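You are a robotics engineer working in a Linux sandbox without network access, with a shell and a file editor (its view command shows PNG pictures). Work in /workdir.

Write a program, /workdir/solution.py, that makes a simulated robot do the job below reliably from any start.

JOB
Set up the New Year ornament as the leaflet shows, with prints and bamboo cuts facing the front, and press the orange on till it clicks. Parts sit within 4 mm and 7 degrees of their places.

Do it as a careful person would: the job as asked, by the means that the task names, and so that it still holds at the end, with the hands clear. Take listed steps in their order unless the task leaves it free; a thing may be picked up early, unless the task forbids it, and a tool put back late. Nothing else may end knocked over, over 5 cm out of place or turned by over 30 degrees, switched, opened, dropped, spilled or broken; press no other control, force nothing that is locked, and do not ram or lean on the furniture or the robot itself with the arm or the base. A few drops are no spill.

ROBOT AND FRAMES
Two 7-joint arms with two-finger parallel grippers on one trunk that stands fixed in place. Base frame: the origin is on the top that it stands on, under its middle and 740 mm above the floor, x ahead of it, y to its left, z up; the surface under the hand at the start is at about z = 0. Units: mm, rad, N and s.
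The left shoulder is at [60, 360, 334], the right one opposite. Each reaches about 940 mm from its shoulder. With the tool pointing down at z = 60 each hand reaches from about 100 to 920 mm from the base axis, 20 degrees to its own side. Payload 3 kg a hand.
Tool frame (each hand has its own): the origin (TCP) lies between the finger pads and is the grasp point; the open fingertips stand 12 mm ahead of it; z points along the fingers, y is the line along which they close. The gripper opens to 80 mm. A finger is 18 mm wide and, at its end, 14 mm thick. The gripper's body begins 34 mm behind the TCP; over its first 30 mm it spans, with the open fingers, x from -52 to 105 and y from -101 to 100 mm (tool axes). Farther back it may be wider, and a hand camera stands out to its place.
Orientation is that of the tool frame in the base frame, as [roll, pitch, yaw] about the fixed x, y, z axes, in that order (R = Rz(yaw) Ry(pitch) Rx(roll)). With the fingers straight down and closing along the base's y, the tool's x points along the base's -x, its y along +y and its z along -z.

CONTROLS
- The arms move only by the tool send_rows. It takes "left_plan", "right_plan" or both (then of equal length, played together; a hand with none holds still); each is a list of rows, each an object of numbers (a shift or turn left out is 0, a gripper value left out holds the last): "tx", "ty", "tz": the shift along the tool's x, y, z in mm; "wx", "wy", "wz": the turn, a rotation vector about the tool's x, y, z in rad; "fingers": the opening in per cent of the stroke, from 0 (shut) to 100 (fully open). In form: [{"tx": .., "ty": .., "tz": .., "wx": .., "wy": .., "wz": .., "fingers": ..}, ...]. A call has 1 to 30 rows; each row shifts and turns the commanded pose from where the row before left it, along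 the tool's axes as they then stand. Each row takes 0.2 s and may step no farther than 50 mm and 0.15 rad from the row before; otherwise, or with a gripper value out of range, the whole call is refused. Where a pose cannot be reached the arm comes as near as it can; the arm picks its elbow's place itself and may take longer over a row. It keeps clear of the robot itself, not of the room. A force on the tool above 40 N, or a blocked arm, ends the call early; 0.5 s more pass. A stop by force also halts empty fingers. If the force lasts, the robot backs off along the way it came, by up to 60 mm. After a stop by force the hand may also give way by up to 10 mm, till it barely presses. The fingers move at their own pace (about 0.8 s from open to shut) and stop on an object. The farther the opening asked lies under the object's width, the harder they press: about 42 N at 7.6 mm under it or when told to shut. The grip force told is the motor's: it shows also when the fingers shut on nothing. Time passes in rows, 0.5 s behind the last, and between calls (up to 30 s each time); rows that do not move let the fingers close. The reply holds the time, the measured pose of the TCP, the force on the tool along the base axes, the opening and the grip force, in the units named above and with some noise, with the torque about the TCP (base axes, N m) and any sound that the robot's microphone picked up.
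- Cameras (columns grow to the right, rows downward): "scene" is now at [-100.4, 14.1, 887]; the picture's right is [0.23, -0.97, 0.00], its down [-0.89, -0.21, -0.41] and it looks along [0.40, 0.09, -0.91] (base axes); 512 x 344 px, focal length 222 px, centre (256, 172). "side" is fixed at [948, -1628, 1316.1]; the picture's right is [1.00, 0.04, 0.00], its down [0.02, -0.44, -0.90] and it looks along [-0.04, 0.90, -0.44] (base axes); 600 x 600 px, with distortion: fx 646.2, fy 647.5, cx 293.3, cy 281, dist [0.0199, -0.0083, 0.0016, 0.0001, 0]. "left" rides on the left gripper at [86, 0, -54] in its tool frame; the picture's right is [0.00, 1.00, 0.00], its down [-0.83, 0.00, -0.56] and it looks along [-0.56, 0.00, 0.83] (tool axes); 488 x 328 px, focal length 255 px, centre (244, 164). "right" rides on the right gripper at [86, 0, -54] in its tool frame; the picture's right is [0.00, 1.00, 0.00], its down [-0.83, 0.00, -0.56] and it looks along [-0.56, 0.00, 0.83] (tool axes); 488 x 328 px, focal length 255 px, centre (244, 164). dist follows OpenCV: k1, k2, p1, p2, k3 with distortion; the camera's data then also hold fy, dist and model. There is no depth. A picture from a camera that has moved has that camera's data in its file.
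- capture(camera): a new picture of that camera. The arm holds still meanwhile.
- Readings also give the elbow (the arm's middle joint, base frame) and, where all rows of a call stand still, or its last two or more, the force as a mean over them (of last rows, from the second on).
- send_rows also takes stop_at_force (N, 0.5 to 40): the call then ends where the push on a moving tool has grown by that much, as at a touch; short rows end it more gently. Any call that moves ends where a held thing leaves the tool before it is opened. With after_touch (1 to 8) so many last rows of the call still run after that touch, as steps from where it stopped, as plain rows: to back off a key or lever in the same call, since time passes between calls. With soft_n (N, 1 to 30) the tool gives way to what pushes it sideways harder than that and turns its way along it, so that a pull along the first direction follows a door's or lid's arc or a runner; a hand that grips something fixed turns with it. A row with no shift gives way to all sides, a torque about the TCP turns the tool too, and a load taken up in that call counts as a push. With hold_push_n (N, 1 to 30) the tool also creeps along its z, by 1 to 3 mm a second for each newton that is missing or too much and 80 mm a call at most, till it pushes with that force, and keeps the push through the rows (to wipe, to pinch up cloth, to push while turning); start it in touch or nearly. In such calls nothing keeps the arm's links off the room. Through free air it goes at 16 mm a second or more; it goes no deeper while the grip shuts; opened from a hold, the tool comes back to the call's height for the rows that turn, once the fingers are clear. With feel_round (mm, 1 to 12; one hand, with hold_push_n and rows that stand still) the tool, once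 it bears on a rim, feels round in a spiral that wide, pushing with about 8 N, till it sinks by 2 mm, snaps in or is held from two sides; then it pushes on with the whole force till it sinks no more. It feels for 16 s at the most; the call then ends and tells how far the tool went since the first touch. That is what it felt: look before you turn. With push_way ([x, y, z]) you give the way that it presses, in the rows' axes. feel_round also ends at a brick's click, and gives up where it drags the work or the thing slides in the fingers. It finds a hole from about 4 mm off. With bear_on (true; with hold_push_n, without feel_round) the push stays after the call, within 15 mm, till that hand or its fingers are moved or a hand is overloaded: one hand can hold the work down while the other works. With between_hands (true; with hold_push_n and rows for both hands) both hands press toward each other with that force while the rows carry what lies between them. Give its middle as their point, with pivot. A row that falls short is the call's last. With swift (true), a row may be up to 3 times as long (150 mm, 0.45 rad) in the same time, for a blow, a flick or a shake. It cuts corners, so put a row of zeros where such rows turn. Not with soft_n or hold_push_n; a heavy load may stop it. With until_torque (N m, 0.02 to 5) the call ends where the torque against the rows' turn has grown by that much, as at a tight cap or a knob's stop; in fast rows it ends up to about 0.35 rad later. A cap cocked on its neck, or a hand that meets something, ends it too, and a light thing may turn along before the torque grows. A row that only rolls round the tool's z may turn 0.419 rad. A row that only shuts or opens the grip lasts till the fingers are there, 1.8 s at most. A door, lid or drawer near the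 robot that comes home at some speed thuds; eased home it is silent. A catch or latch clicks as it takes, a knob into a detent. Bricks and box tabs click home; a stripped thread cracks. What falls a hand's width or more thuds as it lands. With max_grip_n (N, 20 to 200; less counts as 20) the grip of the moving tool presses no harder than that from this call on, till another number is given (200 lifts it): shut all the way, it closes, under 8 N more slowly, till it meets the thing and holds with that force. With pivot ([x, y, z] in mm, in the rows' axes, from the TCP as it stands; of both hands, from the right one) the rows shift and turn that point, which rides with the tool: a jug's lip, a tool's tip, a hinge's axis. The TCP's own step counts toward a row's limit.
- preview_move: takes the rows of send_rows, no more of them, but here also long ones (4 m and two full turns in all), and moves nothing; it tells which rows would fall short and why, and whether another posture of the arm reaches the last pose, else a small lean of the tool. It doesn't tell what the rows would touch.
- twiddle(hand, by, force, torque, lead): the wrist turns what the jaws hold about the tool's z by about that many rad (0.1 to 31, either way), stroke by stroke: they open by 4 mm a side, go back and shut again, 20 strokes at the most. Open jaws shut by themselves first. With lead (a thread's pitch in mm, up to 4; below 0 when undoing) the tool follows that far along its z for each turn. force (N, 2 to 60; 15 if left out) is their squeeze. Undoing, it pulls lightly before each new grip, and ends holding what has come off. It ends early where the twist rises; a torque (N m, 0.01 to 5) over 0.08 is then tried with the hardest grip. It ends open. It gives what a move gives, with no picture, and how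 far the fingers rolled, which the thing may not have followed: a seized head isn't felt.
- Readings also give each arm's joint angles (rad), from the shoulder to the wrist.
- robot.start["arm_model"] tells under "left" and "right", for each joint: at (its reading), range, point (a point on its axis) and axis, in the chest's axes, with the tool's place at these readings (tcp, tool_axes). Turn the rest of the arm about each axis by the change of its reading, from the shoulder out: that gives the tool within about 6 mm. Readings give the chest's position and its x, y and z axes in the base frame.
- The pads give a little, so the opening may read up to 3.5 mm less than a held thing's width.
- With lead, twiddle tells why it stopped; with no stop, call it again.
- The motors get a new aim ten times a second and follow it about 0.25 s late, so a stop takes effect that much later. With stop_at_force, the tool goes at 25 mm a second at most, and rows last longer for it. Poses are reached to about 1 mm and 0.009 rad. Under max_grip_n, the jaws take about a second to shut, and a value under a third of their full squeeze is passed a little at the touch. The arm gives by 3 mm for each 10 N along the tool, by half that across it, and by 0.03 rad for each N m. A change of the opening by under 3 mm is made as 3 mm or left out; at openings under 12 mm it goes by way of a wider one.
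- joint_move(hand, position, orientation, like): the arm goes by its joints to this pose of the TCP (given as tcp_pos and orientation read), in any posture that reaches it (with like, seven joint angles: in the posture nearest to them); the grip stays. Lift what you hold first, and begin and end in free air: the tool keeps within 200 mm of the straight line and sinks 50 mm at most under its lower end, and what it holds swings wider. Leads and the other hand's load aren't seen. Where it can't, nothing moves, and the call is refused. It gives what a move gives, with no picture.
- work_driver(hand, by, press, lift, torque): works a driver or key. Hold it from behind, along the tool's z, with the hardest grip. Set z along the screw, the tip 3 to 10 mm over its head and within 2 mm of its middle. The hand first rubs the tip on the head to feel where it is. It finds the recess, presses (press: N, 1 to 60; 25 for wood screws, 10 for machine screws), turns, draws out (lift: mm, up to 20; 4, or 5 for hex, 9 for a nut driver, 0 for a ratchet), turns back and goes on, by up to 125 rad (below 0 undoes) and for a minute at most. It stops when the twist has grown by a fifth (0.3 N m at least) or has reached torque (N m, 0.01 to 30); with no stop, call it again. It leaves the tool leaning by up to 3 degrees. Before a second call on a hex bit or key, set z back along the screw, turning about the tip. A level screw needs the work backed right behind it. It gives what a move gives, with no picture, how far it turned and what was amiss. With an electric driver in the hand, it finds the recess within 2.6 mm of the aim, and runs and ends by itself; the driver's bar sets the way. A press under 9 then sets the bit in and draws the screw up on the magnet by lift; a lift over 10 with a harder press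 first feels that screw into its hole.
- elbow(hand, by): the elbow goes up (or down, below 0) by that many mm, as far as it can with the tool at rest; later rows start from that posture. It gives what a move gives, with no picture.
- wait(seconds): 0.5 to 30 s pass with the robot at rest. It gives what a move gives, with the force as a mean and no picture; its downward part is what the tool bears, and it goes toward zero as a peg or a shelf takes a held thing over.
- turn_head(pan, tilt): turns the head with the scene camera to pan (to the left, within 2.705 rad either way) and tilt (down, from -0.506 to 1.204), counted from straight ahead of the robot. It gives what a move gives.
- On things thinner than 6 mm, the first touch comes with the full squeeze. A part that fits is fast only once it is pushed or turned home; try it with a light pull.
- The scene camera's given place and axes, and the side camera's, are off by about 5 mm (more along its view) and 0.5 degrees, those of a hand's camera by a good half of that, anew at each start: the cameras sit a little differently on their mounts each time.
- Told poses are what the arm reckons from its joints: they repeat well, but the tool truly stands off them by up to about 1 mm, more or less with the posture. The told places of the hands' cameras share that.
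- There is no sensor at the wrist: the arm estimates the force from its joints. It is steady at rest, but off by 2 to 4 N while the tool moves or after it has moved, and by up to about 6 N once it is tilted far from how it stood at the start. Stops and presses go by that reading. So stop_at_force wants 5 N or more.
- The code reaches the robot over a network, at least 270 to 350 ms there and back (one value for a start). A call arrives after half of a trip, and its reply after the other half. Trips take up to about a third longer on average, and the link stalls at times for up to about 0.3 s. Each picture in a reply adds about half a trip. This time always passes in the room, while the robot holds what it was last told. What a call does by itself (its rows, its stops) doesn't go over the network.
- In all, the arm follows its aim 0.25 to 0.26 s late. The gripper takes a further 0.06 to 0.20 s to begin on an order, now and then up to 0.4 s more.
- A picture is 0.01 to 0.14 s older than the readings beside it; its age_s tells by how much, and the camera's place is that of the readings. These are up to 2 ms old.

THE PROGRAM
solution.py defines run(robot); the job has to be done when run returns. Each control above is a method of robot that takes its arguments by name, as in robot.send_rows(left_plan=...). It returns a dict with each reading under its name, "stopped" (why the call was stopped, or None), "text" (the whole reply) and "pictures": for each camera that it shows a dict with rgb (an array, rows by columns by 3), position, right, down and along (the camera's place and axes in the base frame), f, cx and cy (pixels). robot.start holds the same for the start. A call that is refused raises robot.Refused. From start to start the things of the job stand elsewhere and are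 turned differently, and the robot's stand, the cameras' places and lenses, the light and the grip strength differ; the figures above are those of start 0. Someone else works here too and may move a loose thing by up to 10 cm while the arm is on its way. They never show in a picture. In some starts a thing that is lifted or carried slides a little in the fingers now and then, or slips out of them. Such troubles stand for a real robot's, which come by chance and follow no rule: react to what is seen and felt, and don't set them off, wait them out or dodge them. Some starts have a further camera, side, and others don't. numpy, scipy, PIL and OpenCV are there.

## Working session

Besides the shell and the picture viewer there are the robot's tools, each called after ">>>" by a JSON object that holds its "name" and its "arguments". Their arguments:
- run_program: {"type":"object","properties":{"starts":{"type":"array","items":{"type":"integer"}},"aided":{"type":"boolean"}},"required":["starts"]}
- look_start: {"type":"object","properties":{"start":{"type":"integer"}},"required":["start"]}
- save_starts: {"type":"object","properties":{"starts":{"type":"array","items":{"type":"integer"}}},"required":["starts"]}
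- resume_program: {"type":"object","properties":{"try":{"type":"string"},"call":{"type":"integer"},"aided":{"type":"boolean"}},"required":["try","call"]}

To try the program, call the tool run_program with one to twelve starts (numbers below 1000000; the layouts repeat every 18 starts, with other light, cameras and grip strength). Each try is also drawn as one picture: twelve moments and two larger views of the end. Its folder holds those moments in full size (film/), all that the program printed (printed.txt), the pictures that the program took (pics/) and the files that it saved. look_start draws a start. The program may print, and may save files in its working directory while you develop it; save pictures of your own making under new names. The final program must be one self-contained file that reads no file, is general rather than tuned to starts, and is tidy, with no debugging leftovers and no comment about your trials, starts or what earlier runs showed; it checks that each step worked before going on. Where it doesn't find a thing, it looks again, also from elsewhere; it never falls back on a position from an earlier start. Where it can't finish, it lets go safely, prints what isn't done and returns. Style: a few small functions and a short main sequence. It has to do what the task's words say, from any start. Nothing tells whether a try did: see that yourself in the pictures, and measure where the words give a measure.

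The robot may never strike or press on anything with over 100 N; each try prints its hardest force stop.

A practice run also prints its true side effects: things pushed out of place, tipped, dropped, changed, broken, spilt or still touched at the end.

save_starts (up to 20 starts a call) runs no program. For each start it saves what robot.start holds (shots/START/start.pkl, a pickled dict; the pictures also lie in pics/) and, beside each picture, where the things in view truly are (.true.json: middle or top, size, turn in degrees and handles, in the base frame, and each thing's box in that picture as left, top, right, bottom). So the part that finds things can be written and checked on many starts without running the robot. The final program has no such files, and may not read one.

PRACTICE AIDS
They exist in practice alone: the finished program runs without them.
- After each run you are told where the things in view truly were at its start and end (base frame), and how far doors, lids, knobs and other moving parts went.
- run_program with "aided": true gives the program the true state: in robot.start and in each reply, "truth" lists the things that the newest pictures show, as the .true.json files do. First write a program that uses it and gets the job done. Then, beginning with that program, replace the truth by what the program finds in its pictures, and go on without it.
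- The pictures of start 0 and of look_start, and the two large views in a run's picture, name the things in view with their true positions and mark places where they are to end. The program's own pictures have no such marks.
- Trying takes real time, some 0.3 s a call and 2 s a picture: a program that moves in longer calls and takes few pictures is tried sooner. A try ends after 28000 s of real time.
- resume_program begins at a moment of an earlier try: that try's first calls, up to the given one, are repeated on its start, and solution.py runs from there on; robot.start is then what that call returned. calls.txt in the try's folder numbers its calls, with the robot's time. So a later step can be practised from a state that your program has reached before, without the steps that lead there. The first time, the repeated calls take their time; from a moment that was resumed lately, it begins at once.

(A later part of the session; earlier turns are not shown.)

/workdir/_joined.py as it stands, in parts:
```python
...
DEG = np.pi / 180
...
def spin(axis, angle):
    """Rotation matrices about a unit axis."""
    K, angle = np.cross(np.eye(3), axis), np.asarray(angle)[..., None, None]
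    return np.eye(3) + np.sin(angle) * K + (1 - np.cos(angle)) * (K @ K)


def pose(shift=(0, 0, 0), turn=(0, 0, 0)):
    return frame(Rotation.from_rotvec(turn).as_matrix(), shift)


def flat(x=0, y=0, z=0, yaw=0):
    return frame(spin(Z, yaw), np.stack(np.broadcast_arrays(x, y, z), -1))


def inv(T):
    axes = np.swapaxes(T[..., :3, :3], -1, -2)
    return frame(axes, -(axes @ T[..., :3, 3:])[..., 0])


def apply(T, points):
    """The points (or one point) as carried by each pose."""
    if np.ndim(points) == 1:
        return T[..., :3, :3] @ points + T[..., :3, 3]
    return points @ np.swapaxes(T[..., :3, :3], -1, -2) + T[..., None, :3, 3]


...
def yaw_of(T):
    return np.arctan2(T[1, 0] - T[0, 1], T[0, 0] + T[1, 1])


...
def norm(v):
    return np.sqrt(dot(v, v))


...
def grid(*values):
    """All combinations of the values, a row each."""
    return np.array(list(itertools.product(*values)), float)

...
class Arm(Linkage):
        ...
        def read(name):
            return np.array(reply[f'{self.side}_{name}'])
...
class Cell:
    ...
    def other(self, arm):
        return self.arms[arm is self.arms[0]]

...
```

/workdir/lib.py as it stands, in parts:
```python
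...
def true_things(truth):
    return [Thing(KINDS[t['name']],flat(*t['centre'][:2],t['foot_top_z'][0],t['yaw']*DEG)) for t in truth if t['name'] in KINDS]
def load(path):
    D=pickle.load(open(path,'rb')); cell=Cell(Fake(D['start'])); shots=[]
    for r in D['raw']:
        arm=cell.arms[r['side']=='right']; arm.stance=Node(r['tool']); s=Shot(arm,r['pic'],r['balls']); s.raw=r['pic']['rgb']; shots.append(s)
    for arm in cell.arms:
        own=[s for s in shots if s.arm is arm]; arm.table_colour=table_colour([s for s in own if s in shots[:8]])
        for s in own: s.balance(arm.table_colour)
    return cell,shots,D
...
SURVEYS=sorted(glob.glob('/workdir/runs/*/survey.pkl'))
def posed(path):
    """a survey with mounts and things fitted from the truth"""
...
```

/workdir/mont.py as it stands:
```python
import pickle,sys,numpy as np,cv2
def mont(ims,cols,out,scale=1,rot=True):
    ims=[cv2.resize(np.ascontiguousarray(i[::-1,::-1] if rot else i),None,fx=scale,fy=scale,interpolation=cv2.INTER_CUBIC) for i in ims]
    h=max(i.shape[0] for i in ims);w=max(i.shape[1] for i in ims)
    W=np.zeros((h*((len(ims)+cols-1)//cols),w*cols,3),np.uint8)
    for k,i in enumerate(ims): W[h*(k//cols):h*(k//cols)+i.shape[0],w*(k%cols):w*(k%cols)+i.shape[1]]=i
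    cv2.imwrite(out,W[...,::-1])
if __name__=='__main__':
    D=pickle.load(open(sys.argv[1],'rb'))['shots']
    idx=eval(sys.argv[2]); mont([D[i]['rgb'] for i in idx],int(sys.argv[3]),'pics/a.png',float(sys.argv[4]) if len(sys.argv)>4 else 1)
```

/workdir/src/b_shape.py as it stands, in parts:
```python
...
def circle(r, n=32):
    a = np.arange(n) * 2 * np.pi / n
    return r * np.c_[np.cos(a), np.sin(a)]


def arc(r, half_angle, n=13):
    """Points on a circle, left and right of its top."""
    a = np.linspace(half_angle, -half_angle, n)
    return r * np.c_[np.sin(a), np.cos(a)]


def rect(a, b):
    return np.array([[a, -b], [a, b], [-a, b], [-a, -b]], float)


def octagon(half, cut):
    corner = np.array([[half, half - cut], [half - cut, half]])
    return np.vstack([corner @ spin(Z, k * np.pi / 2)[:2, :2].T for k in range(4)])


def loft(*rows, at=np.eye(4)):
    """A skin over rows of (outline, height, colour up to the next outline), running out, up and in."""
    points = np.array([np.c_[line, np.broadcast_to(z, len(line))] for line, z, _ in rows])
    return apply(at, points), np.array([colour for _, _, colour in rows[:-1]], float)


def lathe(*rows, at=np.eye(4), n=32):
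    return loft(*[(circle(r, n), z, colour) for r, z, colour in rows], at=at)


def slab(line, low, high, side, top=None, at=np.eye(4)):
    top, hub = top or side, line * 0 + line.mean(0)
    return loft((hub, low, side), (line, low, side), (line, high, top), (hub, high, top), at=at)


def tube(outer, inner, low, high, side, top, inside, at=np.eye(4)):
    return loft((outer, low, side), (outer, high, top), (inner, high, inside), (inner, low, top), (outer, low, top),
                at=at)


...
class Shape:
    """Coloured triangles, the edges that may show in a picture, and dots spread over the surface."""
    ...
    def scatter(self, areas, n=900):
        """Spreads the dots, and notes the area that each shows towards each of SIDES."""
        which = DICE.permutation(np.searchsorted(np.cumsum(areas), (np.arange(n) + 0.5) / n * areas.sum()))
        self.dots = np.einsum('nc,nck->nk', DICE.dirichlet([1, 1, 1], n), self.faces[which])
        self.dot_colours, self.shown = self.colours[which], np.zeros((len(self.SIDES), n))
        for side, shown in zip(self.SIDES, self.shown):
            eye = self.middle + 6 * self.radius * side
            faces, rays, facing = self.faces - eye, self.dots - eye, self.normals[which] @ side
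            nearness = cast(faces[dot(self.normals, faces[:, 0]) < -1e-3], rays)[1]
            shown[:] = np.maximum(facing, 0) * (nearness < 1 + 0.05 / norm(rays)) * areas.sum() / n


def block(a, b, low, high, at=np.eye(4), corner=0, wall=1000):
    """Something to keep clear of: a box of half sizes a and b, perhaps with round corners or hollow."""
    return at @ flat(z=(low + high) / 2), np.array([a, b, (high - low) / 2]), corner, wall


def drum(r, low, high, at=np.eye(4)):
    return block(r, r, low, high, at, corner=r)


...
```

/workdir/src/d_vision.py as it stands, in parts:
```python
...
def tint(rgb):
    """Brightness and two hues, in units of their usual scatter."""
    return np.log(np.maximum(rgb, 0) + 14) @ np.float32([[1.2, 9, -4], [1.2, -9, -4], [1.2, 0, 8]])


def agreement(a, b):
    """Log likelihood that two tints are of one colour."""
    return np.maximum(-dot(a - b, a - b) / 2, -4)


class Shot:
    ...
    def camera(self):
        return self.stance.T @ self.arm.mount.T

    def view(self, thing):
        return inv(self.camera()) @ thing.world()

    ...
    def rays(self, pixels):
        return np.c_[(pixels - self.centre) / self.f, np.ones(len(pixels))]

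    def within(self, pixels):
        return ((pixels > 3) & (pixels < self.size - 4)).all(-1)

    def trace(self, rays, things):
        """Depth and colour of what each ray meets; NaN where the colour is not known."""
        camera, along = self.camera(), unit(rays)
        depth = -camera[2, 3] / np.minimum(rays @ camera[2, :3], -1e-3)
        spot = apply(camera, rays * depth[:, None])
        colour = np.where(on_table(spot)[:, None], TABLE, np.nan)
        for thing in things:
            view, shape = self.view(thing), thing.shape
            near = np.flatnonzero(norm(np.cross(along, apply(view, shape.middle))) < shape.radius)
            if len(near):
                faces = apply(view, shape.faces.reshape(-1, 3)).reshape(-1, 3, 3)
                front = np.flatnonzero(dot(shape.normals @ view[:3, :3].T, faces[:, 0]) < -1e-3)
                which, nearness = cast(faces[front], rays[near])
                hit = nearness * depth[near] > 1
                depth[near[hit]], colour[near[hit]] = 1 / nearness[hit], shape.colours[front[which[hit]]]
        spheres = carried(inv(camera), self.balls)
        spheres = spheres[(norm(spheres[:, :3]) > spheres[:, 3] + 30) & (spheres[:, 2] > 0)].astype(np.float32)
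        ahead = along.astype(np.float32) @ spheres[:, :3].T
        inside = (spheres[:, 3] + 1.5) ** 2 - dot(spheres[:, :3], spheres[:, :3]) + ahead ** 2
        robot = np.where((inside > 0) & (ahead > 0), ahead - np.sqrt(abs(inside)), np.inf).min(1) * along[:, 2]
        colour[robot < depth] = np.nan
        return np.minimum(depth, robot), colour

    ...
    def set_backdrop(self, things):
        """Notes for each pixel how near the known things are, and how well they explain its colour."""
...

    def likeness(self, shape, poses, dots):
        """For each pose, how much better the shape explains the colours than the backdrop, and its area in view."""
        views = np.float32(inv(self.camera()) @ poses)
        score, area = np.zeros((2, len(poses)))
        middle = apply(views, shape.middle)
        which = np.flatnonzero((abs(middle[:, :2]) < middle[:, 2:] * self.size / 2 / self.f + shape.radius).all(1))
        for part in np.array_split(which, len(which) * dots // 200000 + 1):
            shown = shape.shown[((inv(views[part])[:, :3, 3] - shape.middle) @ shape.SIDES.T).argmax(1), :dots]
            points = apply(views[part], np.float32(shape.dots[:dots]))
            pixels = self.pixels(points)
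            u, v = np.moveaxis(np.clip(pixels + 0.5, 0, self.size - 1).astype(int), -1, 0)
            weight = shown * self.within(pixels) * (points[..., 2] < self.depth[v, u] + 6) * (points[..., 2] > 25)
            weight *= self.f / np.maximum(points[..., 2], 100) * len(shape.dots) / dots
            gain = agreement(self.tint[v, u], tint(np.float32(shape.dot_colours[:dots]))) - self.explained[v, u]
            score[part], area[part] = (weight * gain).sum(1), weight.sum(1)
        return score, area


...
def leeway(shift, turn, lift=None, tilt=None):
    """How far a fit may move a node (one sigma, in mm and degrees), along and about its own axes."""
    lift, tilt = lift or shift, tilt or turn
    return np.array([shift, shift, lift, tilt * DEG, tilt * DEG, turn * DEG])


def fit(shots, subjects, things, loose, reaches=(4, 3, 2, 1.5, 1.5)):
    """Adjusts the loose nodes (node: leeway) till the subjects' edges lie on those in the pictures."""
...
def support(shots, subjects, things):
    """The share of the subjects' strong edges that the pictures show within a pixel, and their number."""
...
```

```bash
cd /workdir && python - <<'EOF'
p='src/b_shape.py'; s=open(p).read()
s=s.replace('''def tube(outer, inner, low, high, side, top, inside, at=np.eye(4)):
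    return loft((outer, low, side), (outer, high, top), (inner, high, inside), (inner, low, top), (outer, low, top),
                at=at)
''','''def tube(outer, inner, low, high, side, top, inside, at=np.eye(4)):
    rows = (outer, low, side), (outer, high, top), (inner, high, inside), (inner, low, top), (outer, low, top)
    return loft(*rows, at=at)
''')
s=s.replace('''        self.dot_colours, self.shown = self.colours[which], np.zeros((len(self.SIDES), n))
''','''        self.dot_faces, self.shown = which, np.zeros((len(self.SIDES), n))
''')
s=s.replace('''            shown[:] = np.maximum(facing, 0) * (nearness < 1 + 0.05 / norm(rays)) * areas.sum() / n
''','''            shown[:] = np.maximum(facing, 0) * (nearness < 1 + 0.05 / norm(rays)) * areas.sum() / n

    def lit(self, T, faces):
        """The faces' colours under light from above."""
        return self.colours[faces] * (1 - np.outer(1 - self.normals[faces] @ T[2, :3], [0.31, 0.365, 0.44]))
''')
open(p,'w').write(s)
EOF
cat > src/c_parts.py <<'EOF'
# ---------------------------------------------------------------- the things

TABLE, BLACK, INK, WHITE, PAPER = (190, 165, 125), (51, 51, 51), (70, 60, 50), (209, 210, 206), (197, 193, 189)
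GOLD, BRASS, GILT, RED, ORANGE = (190, 155, 72), (74, 58, 30), (210, 164, 77), (185, 60, 55), (195, 116, 48)
WOOD, BEECH, DIM_WOOD, BROWN = (187, 168, 130), (160, 133, 97), (128, 113, 86), (140, 110, 75)
STRAW, ROPE, CREAM = (160, 134, 85), (85, 72, 44), (196, 186, 153)
GREEN, PINE, CUT, PITH = (75, 129, 62), (46, 62, 43), (218, 215, 172), (180, 172, 122)
UPRIGHT = pose(turn=(np.pi / 2, 0, 0))
LEAN = pose((0, -96, 0), (62.3 * DEG, 0, 0))
POLES = ((0, 6, 91.5), (-5.3, -3, 73.5), (5.3, -3, 59.5))
ALL_ROUND, ACROSS, ALONG = range(0, 360, 15), (0, 180), (90, 270)


class Kind:
    """A mesh, its blocks, and its holds: (point, width, headings of the hand, dislike).

    `period` is the turn in degrees after which it looks the same; 0 for a round thing."""

    def __init__(self, name, skins, blocks, holds=(), period=360):
        self.name, self.skins, self.blocks, self.holds, self.period = name, skins, blocks, holds, period
        self.shape = Shape(*skins)


def clips(y, low, high, side, top):
    return [slab(rect(10, 1.7), low, high, side, top, flat(x, y + k)) for x in (-60, 60) for k in (-4.8, 4.8)]


def turned(colour, radii, heights):
    return lathe(*[(r, z, colour) for r, z in zip(radii, heights)], n=40)


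def pole(x, y, z):
    outer, inner = circle(5.2, 16), circle(3.3, 16)
    return loft((outer, 27, GREEN), (outer, z + 1.6 * outer[:, 1], CUT), (inner, z + 1.6 * inner[:, 1], PITH),
                (inner * 0, z, PITH), at=flat(x, y))


def hold_on_poles(heading):
    across = spin(Z, heading * DEG)[:, 1]
    offsets = np.array(POLES) @ across
    return 56 * Z + across * (offsets.max() + offsets.min()) / 2, np.ptp(offsets) + 10.4, [heading], heading % 60 / 60


BOARD = Kind('board', [
    slab(rect(137.8, 81.8), -1, 13, BLACK), slab(octagon(22.8, 5), 14, 21, BLACK), *clips(70, 14, 31, BRASS, GOLD),
    *[tube(circle(r + 2), circle(r), 14, 22, BRASS, GOLD, BRASS, flat(x, y))
      for x, y, r in ((-100, 18, 19), (100, 18, 19), (80, -50, 17))],
    tube(rect(16.5, 6), rect(14.4, 3.9), 14, 26, BRASS, GOLD, BRASS, flat(-80, -52)),
    *[slab(rect(2.5, 6.4), 14, 26.5, BRASS, GOLD, flat(x, 70)) for x in (-103.5, 103.5)]],
    [block(138, 82, 0, 22), block(106, 7, 0, 32, flat(0, 70)), block(17, 6, 0, 27, flat(-80, -52))])
HOLDER = Kind('holder', [
    slab(rect(130, 45), 0, 8, BEECH), *clips(30, 8, 28, BEECH, BEECH),
    tube(rect(9.5, 5.5), rect(7.3, 3.4), 8, 26, BEECH, BEECH, DIM_WOOD, flat(-50, -30)),
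    tube(rect(16.5, 6), rect(14.4, 3.9), 8, 22, BEECH, BEECH, DIM_WOOD, flat(60, -30))],
    [block(130, 45, 0, 28)])
LEAFLET = Kind('leaflet', [
    slab(rect(210, 148.5) + [0, 148.5], -1.5, 0, PAPER, at=LEAN), slab(rect(210, 96), 0, 1.5, (149, 148, 138))],
    [block(215, 152, -60, 6, LEAN @ flat(0, 148.5)), block(215, 60, 0, 170, flat(0, 45))])
FOOT = Kind('foot', [tube(octagon(27, 7.6), octagon(24, 6), 0, 44, WOOD, WOOD, DIM_WOOD)],
            [block(27, 27, 0, 44, corner=8)], [((0, 0, 30), 54, ACROSS + ALONG, 0)], period=90)
SCREEN = Kind('screen', [
    slab(rect(100, 2), 0, 125, INK), slab(rect(97.6, 60) + [0, 62.5], 0, 2.2, GILT, at=UPRIGHT),
    slab(circle(12.4, 16) + [64.3, 102.5], 2, 2.4, RED, at=UPRIGHT)],
    [block(100, 2, 0, 125)], [((0, 0, 106), 4, ACROSS, 0)])
TRAY = Kind('tray', [
    loft((octagon(0, 0), 8, WOOD), (octagon(50, 16), 8, WOOD), (octagon(50, 16), 25, WOOD),
         (octagon(47, 14.2), 25, DIM_WOOD), (octagon(47, 14.2), 11, BEECH), (octagon(0, 0), 11, BEECH)),
    slab(octagon(22.8, 5), 0, 8, DIM_WOOD), lathe((45, 11.3, RED), (38, 11.3, WHITE), (0, 11.3, WHITE), n=4),
    slab(circle(6, 16), 11, 21.5, WOOD, at=flat(0, -5)),
    tube(rect(9.5, 5.5), rect(7.35, 3.45), 11, 29, (135, 50, 45), RED, (110, 35, 35), flat(0, 38))],
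    [block(50, 50, 8, 25, corner=22, wall=3), block(50, 50, 8, 11, corner=22), drum(6, 0, 21.5, flat(0, -5)),
     block(9.5, 5.5, 11, 29, flat(0, 38))],
    [((0, -5, 24.5), 12, ALL_ROUND, 0.5), ((0, -48.5, 24.5), 3, ACROSS, 0),
     ((-48.5, 0, 24.5), 3, ALONG, 0), ((48.5, 0, 24.5), 3, ALONG, 0)])
LARGE = Kind('large mochi', [
    turned(WHITE, (7, 22, 26, 28.5, 29, 28.2, 26.2, 22.5, 14, 4.8, 4.8, 0),
           (0, 0, 2.6, 6.5, 12, 17, 21, 24, 26, 26, 34, 34))],
    [drum(29, 0, 26), drum(5, 0, 34)], [((0, 0, 20), 58, ALL_ROUND, 0)], period=0)
FAN = Kind('fan', [
    slab(np.vstack([[0, 40], arc(56, 58 * DEG) + [0, 50]]), -1.5, 1.5, RED, at=UPRIGHT), slab(rect(5.9, 2), 0, 50, INK),
    slab(circle(11, 16) + [0, 89], 1, 1.7, GILT, at=UPRIGHT)],
    [block(6, 2, 0, 60), block(30, 1.5, 55, 106), block(48, 1.5, 68, 96)], [((0, 0, 88), 3, ACROSS, 0)])
SMALL = Kind('small mochi', [
    turned(WHITE, (6, 17.3, 20.5, 22.5, 23, 22, 20.5, 17.4, 11, 3.5, 3.5, 0),
           (0, 0, 2.2, 5.5, 10, 14.3, 17.6, 20.2, 22, 22, 29, 29))],
    [drum(23, 0, 22), drum(4, 0, 29)], [((0, 0, 17), 46, ALL_ROUND, 0)], period=0)
FRUIT = Kind('orange', [
    turned(ORANGE, (4, 7, 11, 14, 15.5, 15, 13, 9, 3, 0), (0, 0, 2.5, 6, 11, 16, 20, 23, 24.7, 24.7))],
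    [drum(15, 0, 25)], [((0, 0, 16.5), 30, ALL_ROUND, 0)], period=0)
TUB = Kind('tub', [
    lathe((0, 0, STRAW), (17, 0, STRAW), (17.3, 11, ROPE), (17.3, 14, STRAW), (17.3, 24, ROPE), (17.3, 27, STRAW),
          (17, 34, STRAW), (13.8, 34, ROPE), (12.8, 4, (46, 37, 23)), (0, 4, ROPE))],
    [drum(17, 0, 34)], [((0, 0, 26), 34, ALL_ROUND, 0)], period=0)
BAMBOO = Kind('bamboo', [slab(circle(11.5), 0, 27, PINE), *[pole(*p) for p in POLES]],
              [drum(11.5, 0, 36), *[drum(5.2, 0, z + 8, flat(x, y)) for x, y, z in POLES]],
              [hold_on_poles(heading) for heading in range(0, 360, 30)])
BARREL = Kind('barrel', [
    lathe((0, 0, CREAM), (14.3, 0, CREAM), (15.9, 10, BROWN), (15.9, 11.8, CREAM), (16.2, 21, CREAM),
          (15.5, 32.7, BROWN), (15.5, 34.7, CREAM), (15, 36, CREAM), (0, 36, CREAM)),
    loft(*[(-np.vstack([arc(16.4, 37 * DEG, 9), arc(15, 37 * DEG, 9)[::-1]]), z, RED) for z in (11.8, 32.4)])],
    [drum(16, 0, 36)], [((0, 0, 26), 32, ALL_ROUND, 0)])
PLAQUE = Kind('plaque', [slab(rect(13, 2.5), 0, 66, WOOD)], [block(13, 2.5, 0, 66)],
              [((0, 0, 52), 26, ALONG, 0), ((0, 0, 52), 5, ACROSS, 0)])
SLOTS = {HOLDER: flat(), SCREEN: flat(0, 30, 8), FAN: flat(-50, -30, 8), PLAQUE: flat(60, -30, 8)}
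FULL_HOLDER = Kind('holder', [(apply(T, points), colours) for kind, T in SLOTS.items() for points, colours in kind.skins],
                   HOLDER.blocks)


class Node:
    """A pose within a parent's; a fit to pictures may adjust it."""

    def __init__(self, T=np.eye(4), parent=None):
        self.T, self.parent = T, parent

    def chain(self):
        return (self.parent.chain() if self.parent else []) + [self]

    def world(self):
        return self.parent.world() @ self.T if self.parent else self.T

    def attach(self, parent, T=None):
        """Hands it to another parent, at the given pose in the base frame or where it is."""
        T = self.world() if T is None else T
        self.parent, self.T = parent, inv(parent.world()) @ T if parent else T


class Thing(Node):
    def __init__(self, kind, T=np.eye(4), parent=None):
        super().__init__(T, parent)
        self.kind, self.shape, self.name = kind, kind.shape, kind.name

    def blocks(self):
        return [(self.world() @ T, *rest) for T, *rest in self.kind.blocks]
EOF
python - <<'EOF'
p='/workdir/src/d_vision.py'; s=open(p).read()
s=s.replace('''    return np.log(np.maximum(rgb, 0) + 14) @ np.float32([[1.2, 9, -4], [1.2, -9, -4], [1.2, 0, 8]])
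''','''    r, g, b = np.moveaxis(np.log(np.maximum(np.float32(rgb), 0) + 14), -1, 0)
    hues = 4 * np.arcsinh(7.5 * (r - g) - 0.67), 3.5 * np.arcsinh(5.3 * b - 2.65 * (r + g) + 1.33)
    return np.stack([1.6 * (r + g + b), *hues], -1)
''')
s=s.replace("shape.colours[front[which[hit]]]","shape.lit(thing.world(), front[which[hit]])")
s=s.replace('''        for part in np.array_split(which''','''        expected = tint(shape.lit(poses[0], shape.dot_faces[:dots]))
        for part in np.array_split(which''')
s=s.replace("agreement(self.tint[v, u], tint(np.float32(shape.dot_colours[:dots])))","agreement(self.tint[v, u], expected)")
open(p,'w').write(s)
EOF
cat > t7.py <<'EOF'
from lib import *
def render(s,things):
    px=grid(range(328),range(488))[:,::-1]; out=np.vstack([s.trace(s.rays(p),things)[1] for p in np.array_split(px,8)])
    return np.nan_to_num(out,nan=100).reshape(328,488,3).clip(0,255).astype(np.uint8)
cell,shots,D,things=posed('runs/015_start5/survey.pkl'); ims=[]
for k in (5,7,12):
    s=shots[k]; t=time.time(); s.set_backdrop([]); e0=s.explained; s.set_backdrop(things); print(time.time()-t)
    ims+=[s.image.clip(0,255).astype(np.uint8),render(s,things),np.dstack([(-e0*60).astype(np.uint8),(-s.explained*60).astype(np.uint8),(-s.explained*60).astype(np.uint8)])]
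mont(ims,3,'pics/a.png',1.25)
EOF
python t7.py
```

```text
0.039690494537353516
0.040863037109375
0.0603327751159668
```

View /workdir/pics/a.png

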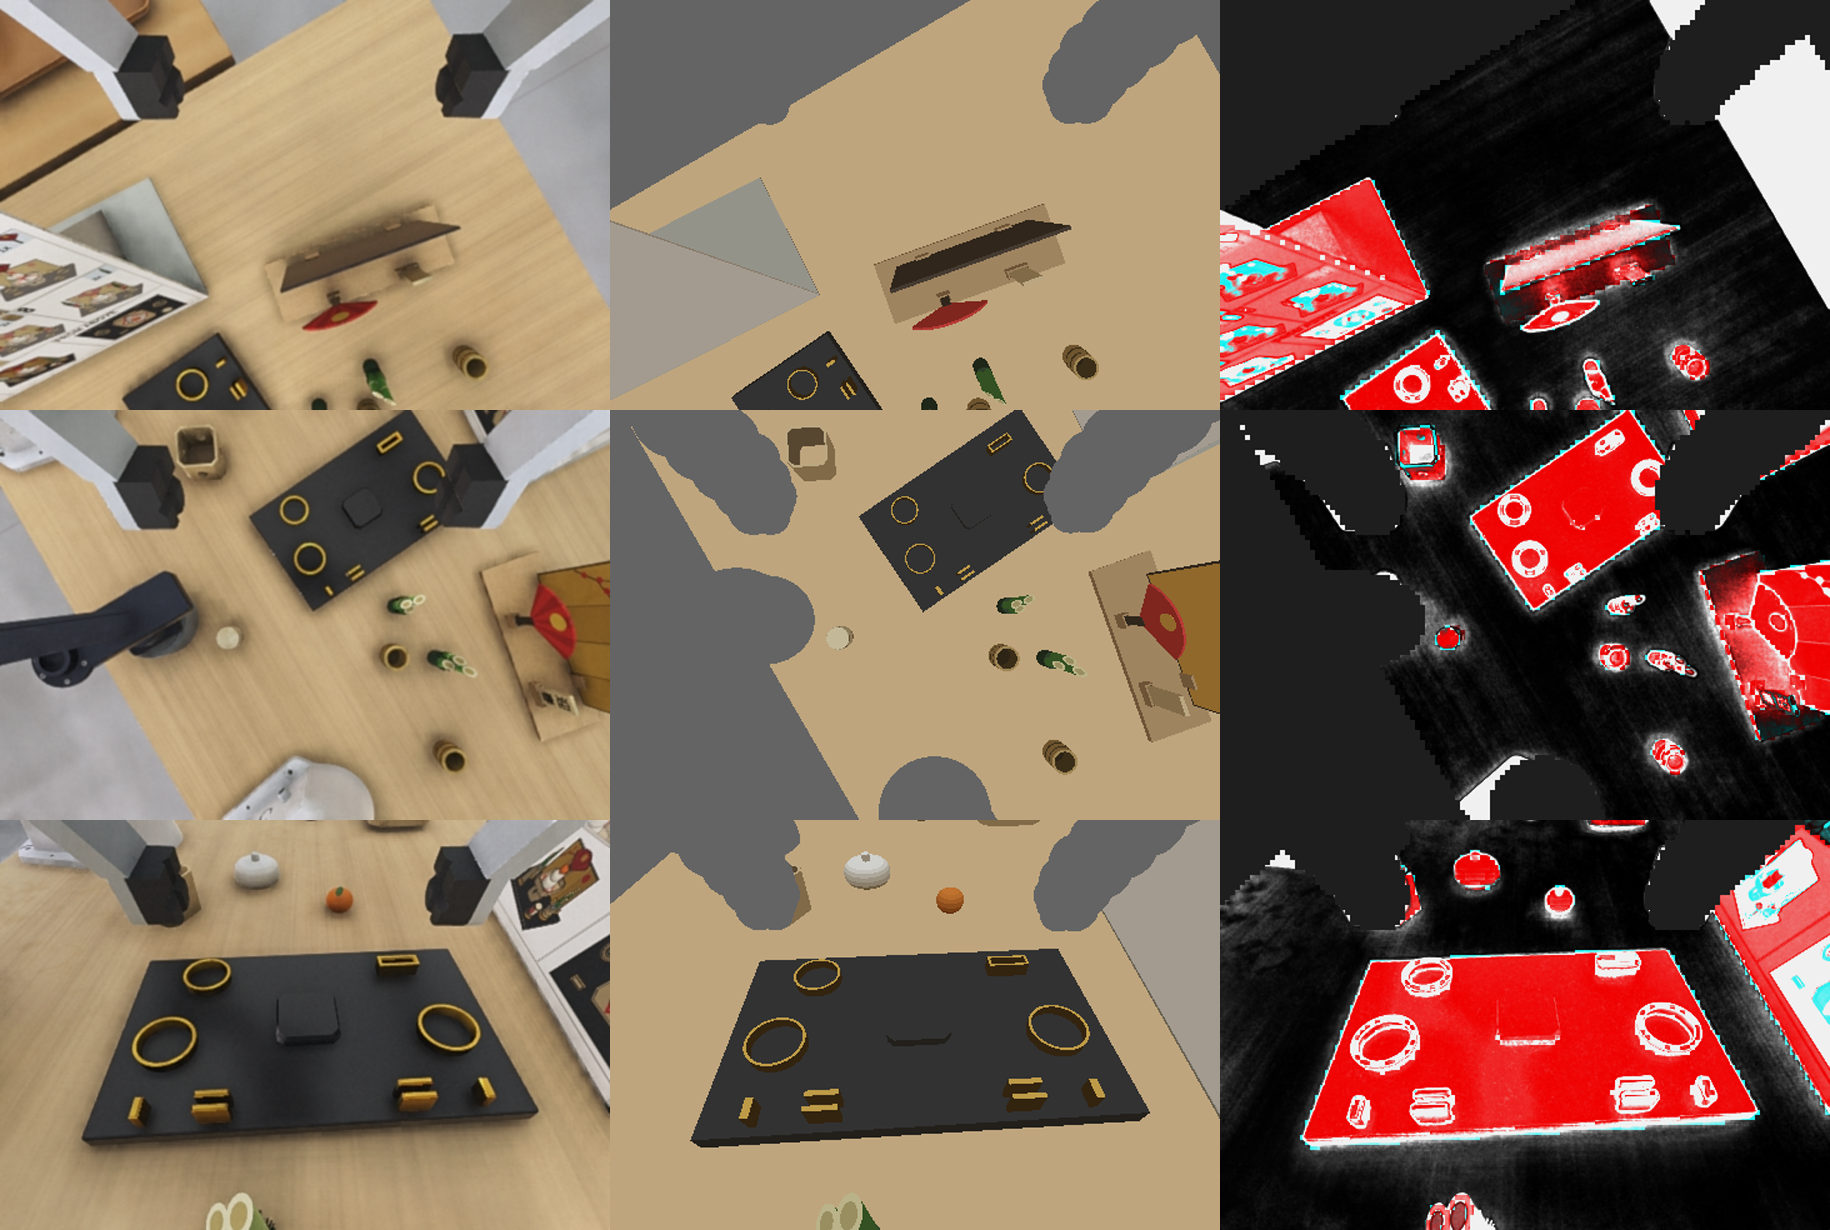

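```bash
cd /workdir && python - <<'EOF'
p='/workdir/src/c_parts.py'; s=open(p).read()
s=s.replace("slab(rect(100, 2), 0, 125, INK)","slab(rect(100, 2), 0, 125, (115, 95, 78), INK)")
open(p,'w').write(s)
p='/workdir/src/d_vision.py'; s=open(p).read()
s=s.replace('''    def likeness(self, shape, poses, dots):''','''    def strangeness(self, points):
        """How badly the backdrop explains the pixels around the points (0 to 4); NaN where they are out of view."""
        seen = apply(inv(self.camera()), points)
        pixels = self.pixels(seen)
        u, v = np.clip(pixels, 0, self.size - 1).astype(int).T
        in_view = self.within(pixels) & (seen[:, 2] > 25) & (seen[:, 2] < self.depth[v, u] + 6)
        return np.where(in_view, -cv2.blur(self.explained, (9, 9))[v, u], np.nan)

    def likeness(self, shape, poses, dots):''')
open(p,'w').write(s)
EOF
cat > src/g_find.py <<'EOF'
# ---------------------------------------------------------------- finding the things

ON_TABLE = leeway(4, 8, lift=0.05, tilt=0.02)


def likeness(shots, shape, poses, dots=900):
    return sum(np.array(shot.likeness(shape, poses, dots)) for shot in shots)


def quality(shots, thing, things):
    """How well the pictures bear a thing out, by its colours and by its edges."""
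    (score,), (area,) = likeness(shots, thing.shape, thing.world()[None])
    share, count = support(shots, [thing], things)
    return score / (area + 100), share, count


def peaks(poses, scores, count, distance, angle):
    """The best poses that differ from each other."""
    best = []
    for k in np.argsort(-scores)[:2000]:
        others = poses[best]
        alike = (norm(others[:, :3, 3] - poses[k, :3, 3]) < distance) & (others[:, :3, 0] @ poses[k, :3, 0] > np.cos(angle))
        if not alike.any() and len(best) < count:
            best.append(k)
    return poses[best]


def candidates(shots, kind, low, high):
    """The likeliest poses of a thing on the table between two corners."""
    shape = kind.shape
    step = np.clip(shape.radius / 6, 5, 20)
    spots = grid(np.arange(low[0], high[0], step), np.arange(low[1], high[1], step), [shape.middle[2] / 2])
    strange = np.array([shot.strangeness(spots) for shot in shots])
    spots = spots[np.nansum(strange - 0.8, 0) > 0]
    if not len(spots):
        return []
    turn = 15 if shape.radius > 40 else 30
    poses = flat(*spots.T[:2], 0, np.arange(0, kind.period or 1, turn)[:, None] * DEG).reshape(-1, 4, 4)
    for count, dots, scale in ((16, 60, 0.5), (8, 300, 0.25), (4, 900, 0)):
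        poses = peaks(poses, likeness(shots, shape, poses, dots)[0], count, 3 * step, 40 * DEG)
        x, y, yaw = grid((-1, 0, 1), (-1, 0, 1), (-1, 0, 1) if kind.period else [0]).T * scale
        poses = (poses[:, None] @ flat(x * step, y * step, 0, yaw * turn * DEG)).reshape(-1, 4, 4) if scale else poses
    return poses


def locate(shots, kind, things, low=(20, -700), high=(800, 740)):
    """Looks for a thing of this kind besides the known things."""
    for shot in shots:
        shot.set_backdrop(things)
    out = []
    for T in candidates(shots, kind, low, high):
        thing = Thing(kind, T)
        fit(shots, [thing], things + [thing], {thing: ON_TABLE}, (4, 2.5, 1.5))
        out.append((quality(shots, thing, things + [thing]), thing))
    return out


def table_colour(shots):
    pixels = grid(range(10, 480, 6), range(10, 320, 6))
    bare = [shot.image[tuple(pixels[~np.isnan(shot.trace(shot.rays(pixels), [])[1][:, 0])].astype(int).T[::-1])]
            for shot in shots]
    return np.median(np.vstack(bare), 0)
EOF
cat > t8.py <<'EOF'
from lib import *
for path in (SURVEYS if len(sys.argv)<2 else [p for p in SURVEYS if f'start{sys.argv[1]}/' in p]):
    cell,shots,D=load(path); truth=true_things(D['truth']); n=D['n']; things=[]; print(path)
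    use=shots[:8]
    for kind in (BOARD,LEAFLET,FULL_HOLDER,TRAY,FOOT,LARGE,SMALL,FRUIT,BAMBOO,BAMBOO,BARREL,TUB,TUB):
        t0=time.time(); out=locate(use,kind,things); t1=time.time()-t0
        def err(t):
            u=min([u for u in truth if u.name==t.name],key=lambda u:norm(u.T[:3,3]-t.T[:3,3])); p=kind.period or 1e-3
            return '%.0fmm %.0f°'%(norm(u.T[:2,3]-t.T[:2,3]),((yaw_of(t.T)-yaw_of(u.T))/DEG+p/2)%p-p/2)
        out.sort(key=lambda o:-(o[0][0]+3*o[0][1]))
        print('  %-11s %.1fs'%(kind.name,t1),' | '.join('%.2f %.2f %d %s'%(*q,err(t)) for q,t in out))
        if not out: continue
        things.append(out[0][1])
        if kind is BOARD:
            loose={things[0]:leeway(8,3,.1,.02),**{a.mount:leeway(4,.5) for a in cell.arms}}
            fit(use,things,things,loose,(6,4,3,2,1.5))
        if kind is FULL_HOLDER:
            use=shots[:8]+shots[n:]; fit(use,things[:1],things,loose,(4,3,2,1.5))
EOF
python t8.py 5; python t8.py 1
```

```text
/workdir/runs/015_start5/survey.pkl
  board       2.2s 2.69 0.48 2777 3mm 0° | 2.65 0.23 2791 3mm -180° | 1.43 0.18 2775 11mm 40° | 1.15 0.14 2797 6mm -128°
  leaflet     1.6s 1.21 0.39 728 1mm -0° | 1.37 0.25 2151 23mm 176° | 0.95 0.15 633 63mm -15° | 0.89 0.15 761 64mm 25°
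  holder      1.7s 1.43 0.58 3104 1mm 1° | 0.64 0.19 2706 63mm 13° | 0.54 0.21 2915 14mm -173° | 0.49 0.12 2856 50mm -151°
  tray        4.8s 1.13 0.73 1862 1mm 90° | 1.06 0.72 1865 1mm -90° | 0.63 0.34 1923 6mm 162° | 0.54 0.28 1981 11mm -130°
  foot        2.4s 2.08 0.52 806 2mm 13° | 1.98 0.52 814 5mm 25° | 0.95 0.22 965 22mm 2° | 0.62 0.27 866 16mm 14°
  large mochi 1.5s 3.35 0.55 492 0mm -0° | 3.33 0.56 491 0mm 0° | 2.84 0.02 90 894mm -0° | 1.96 0.16 516 9mm -0°
  small mochi 1.8s 3.30 0.76 114 1mm -0° | 2.79 0.03 66 1100mm 0° | 2.34 0.17 77 1082mm 0° | 2.52 0.00 67 1113mm 0°
  orange      1.4s 2.36 0.68 514 1mm 0° | 0.00 0.03 67 832mm -0° | 0.00 0.00 26 827mm 0° | 0.00 0.00 65 852mm 0°
  bamboo      6.1s 1.56 0.67 1826 1mm -3° | 1.54 0.64 1824 1mm 3° | 1.07 0.43 1763 0mm 72° | 0.97 0.41 2050 1mm 117°
  bamboo      5.5s 1.10 0.78 811 1mm -5° | 0.96 0.82 806 0mm 2° | 0.69 0.59 759 1mm 91° | 0.67 0.48 787 1mm -173°
  barrel      6.9s 1.51 0.85 609 1mm 51° | 1.42 0.83 648 1mm 98° | 1.39 0.81 663 1mm -49° | 1.27 0.84 620 1mm 4°
  tub         1.7s 2.15 0.72 1691 1mm -0° | 2.18 0.71 620 1mm -0° | 0.75 0.34 1707 10mm -0° | 0.64 0.28 1701 13mm -0°
  tub         1.7s 2.18 0.71 620 1mm -0° | 1.36 0.48 592 8mm -0° | 1.08 0.36 628 9mm 0° | 0.00 0.13 187 408mm -0°
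/workdir/runs/015_start1/survey.pkl
  board       2.4s 2.57 0.68 2675 1mm -0° | 2.44 0.27 2675 1mm 180° | 1.39 0.18 2493 57mm -0° | 1.37 0.17 2455 58mm 180°
  leaflet     1.5s 2.53 0.58 594 978mm -91° | 2.83 0.47 916 950mm 89° | 2.79 0.41 1031 969mm 89° | 2.79 0.33 1072 995mm 89°
  holder      1.4s 1.20 0.35 2882 10mm 2° | 0.75 0.29 2701 2mm 178° | 0.62 0.20 3030 50mm -6° | 0.35 0.15 3311 49mm -37°
  tray        5.4s 1.46 0.83 2504 1mm 0° | 1.28 0.73 2478 1mm -90° | 1.26 0.71 2522 1mm -180° | 1.21 0.70 2520 1mm 90°
  foot        3.1s 1.99 0.80 2036 0mm 0° | 1.97 0.80 2038 0mm 0° | 0.82 0.19 2460 21mm -17° | 0.75 0.17 2325 19mm -24°
  large mochi 1.6s 3.16 0.58 333 0mm -0° | 2.45 0.18 184 94mm 0° | 1.75 0.23 248 145mm 0° | 1.58 0.25 232 160mm -0°
  small mochi 1.7s 3.14 0.73 180 0mm -0° | 2.79 0.12 133 295mm -0° | 2.21 0.15 218 422mm 0° | 2.01 0.19 198 429mm -0°
  orange      1.6s 2.47 0.84 432 1mm -0° | 0.76 0.44 452 11mm -0° | -0.00 0.26 100 291mm 0° | 0.00 0.00 27 938mm -0°
  bamboo      6.3s 1.35 0.76 697 1mm -0° | 1.32 0.76 705 1mm 3° | 1.13 0.81 727 0mm -2° | 1.03 0.58 730 1mm 115°
  bamboo      6.5s 1.13 0.81 727 0mm -2° | 1.19 0.79 741 0mm 4° | 1.11 0.80 721 0mm -4° | 0.62 0.48 707 0mm 99°
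  barrel      7.4s 1.69 0.84 778 1mm -146° | 1.64 0.85 833 1mm -56° | 1.31 0.84 908 1mm -2° | 1.45 0.79 850 1mm 134°
  tub         1.6s 2.39 0.75 1125 2mm -0° | 2.20 0.72 911 1mm -0° | 1.32 0.44 899 8mm 0° | 0.97 0.27 925 14mm 0°
  tub         1.7s 2.20 0.72 911 1mm -0° | 1.32 0.44 899 8mm 0° | 0.22 0.76 1050 2mm 0° | 0.08 0.24 511 588mm -0°
```

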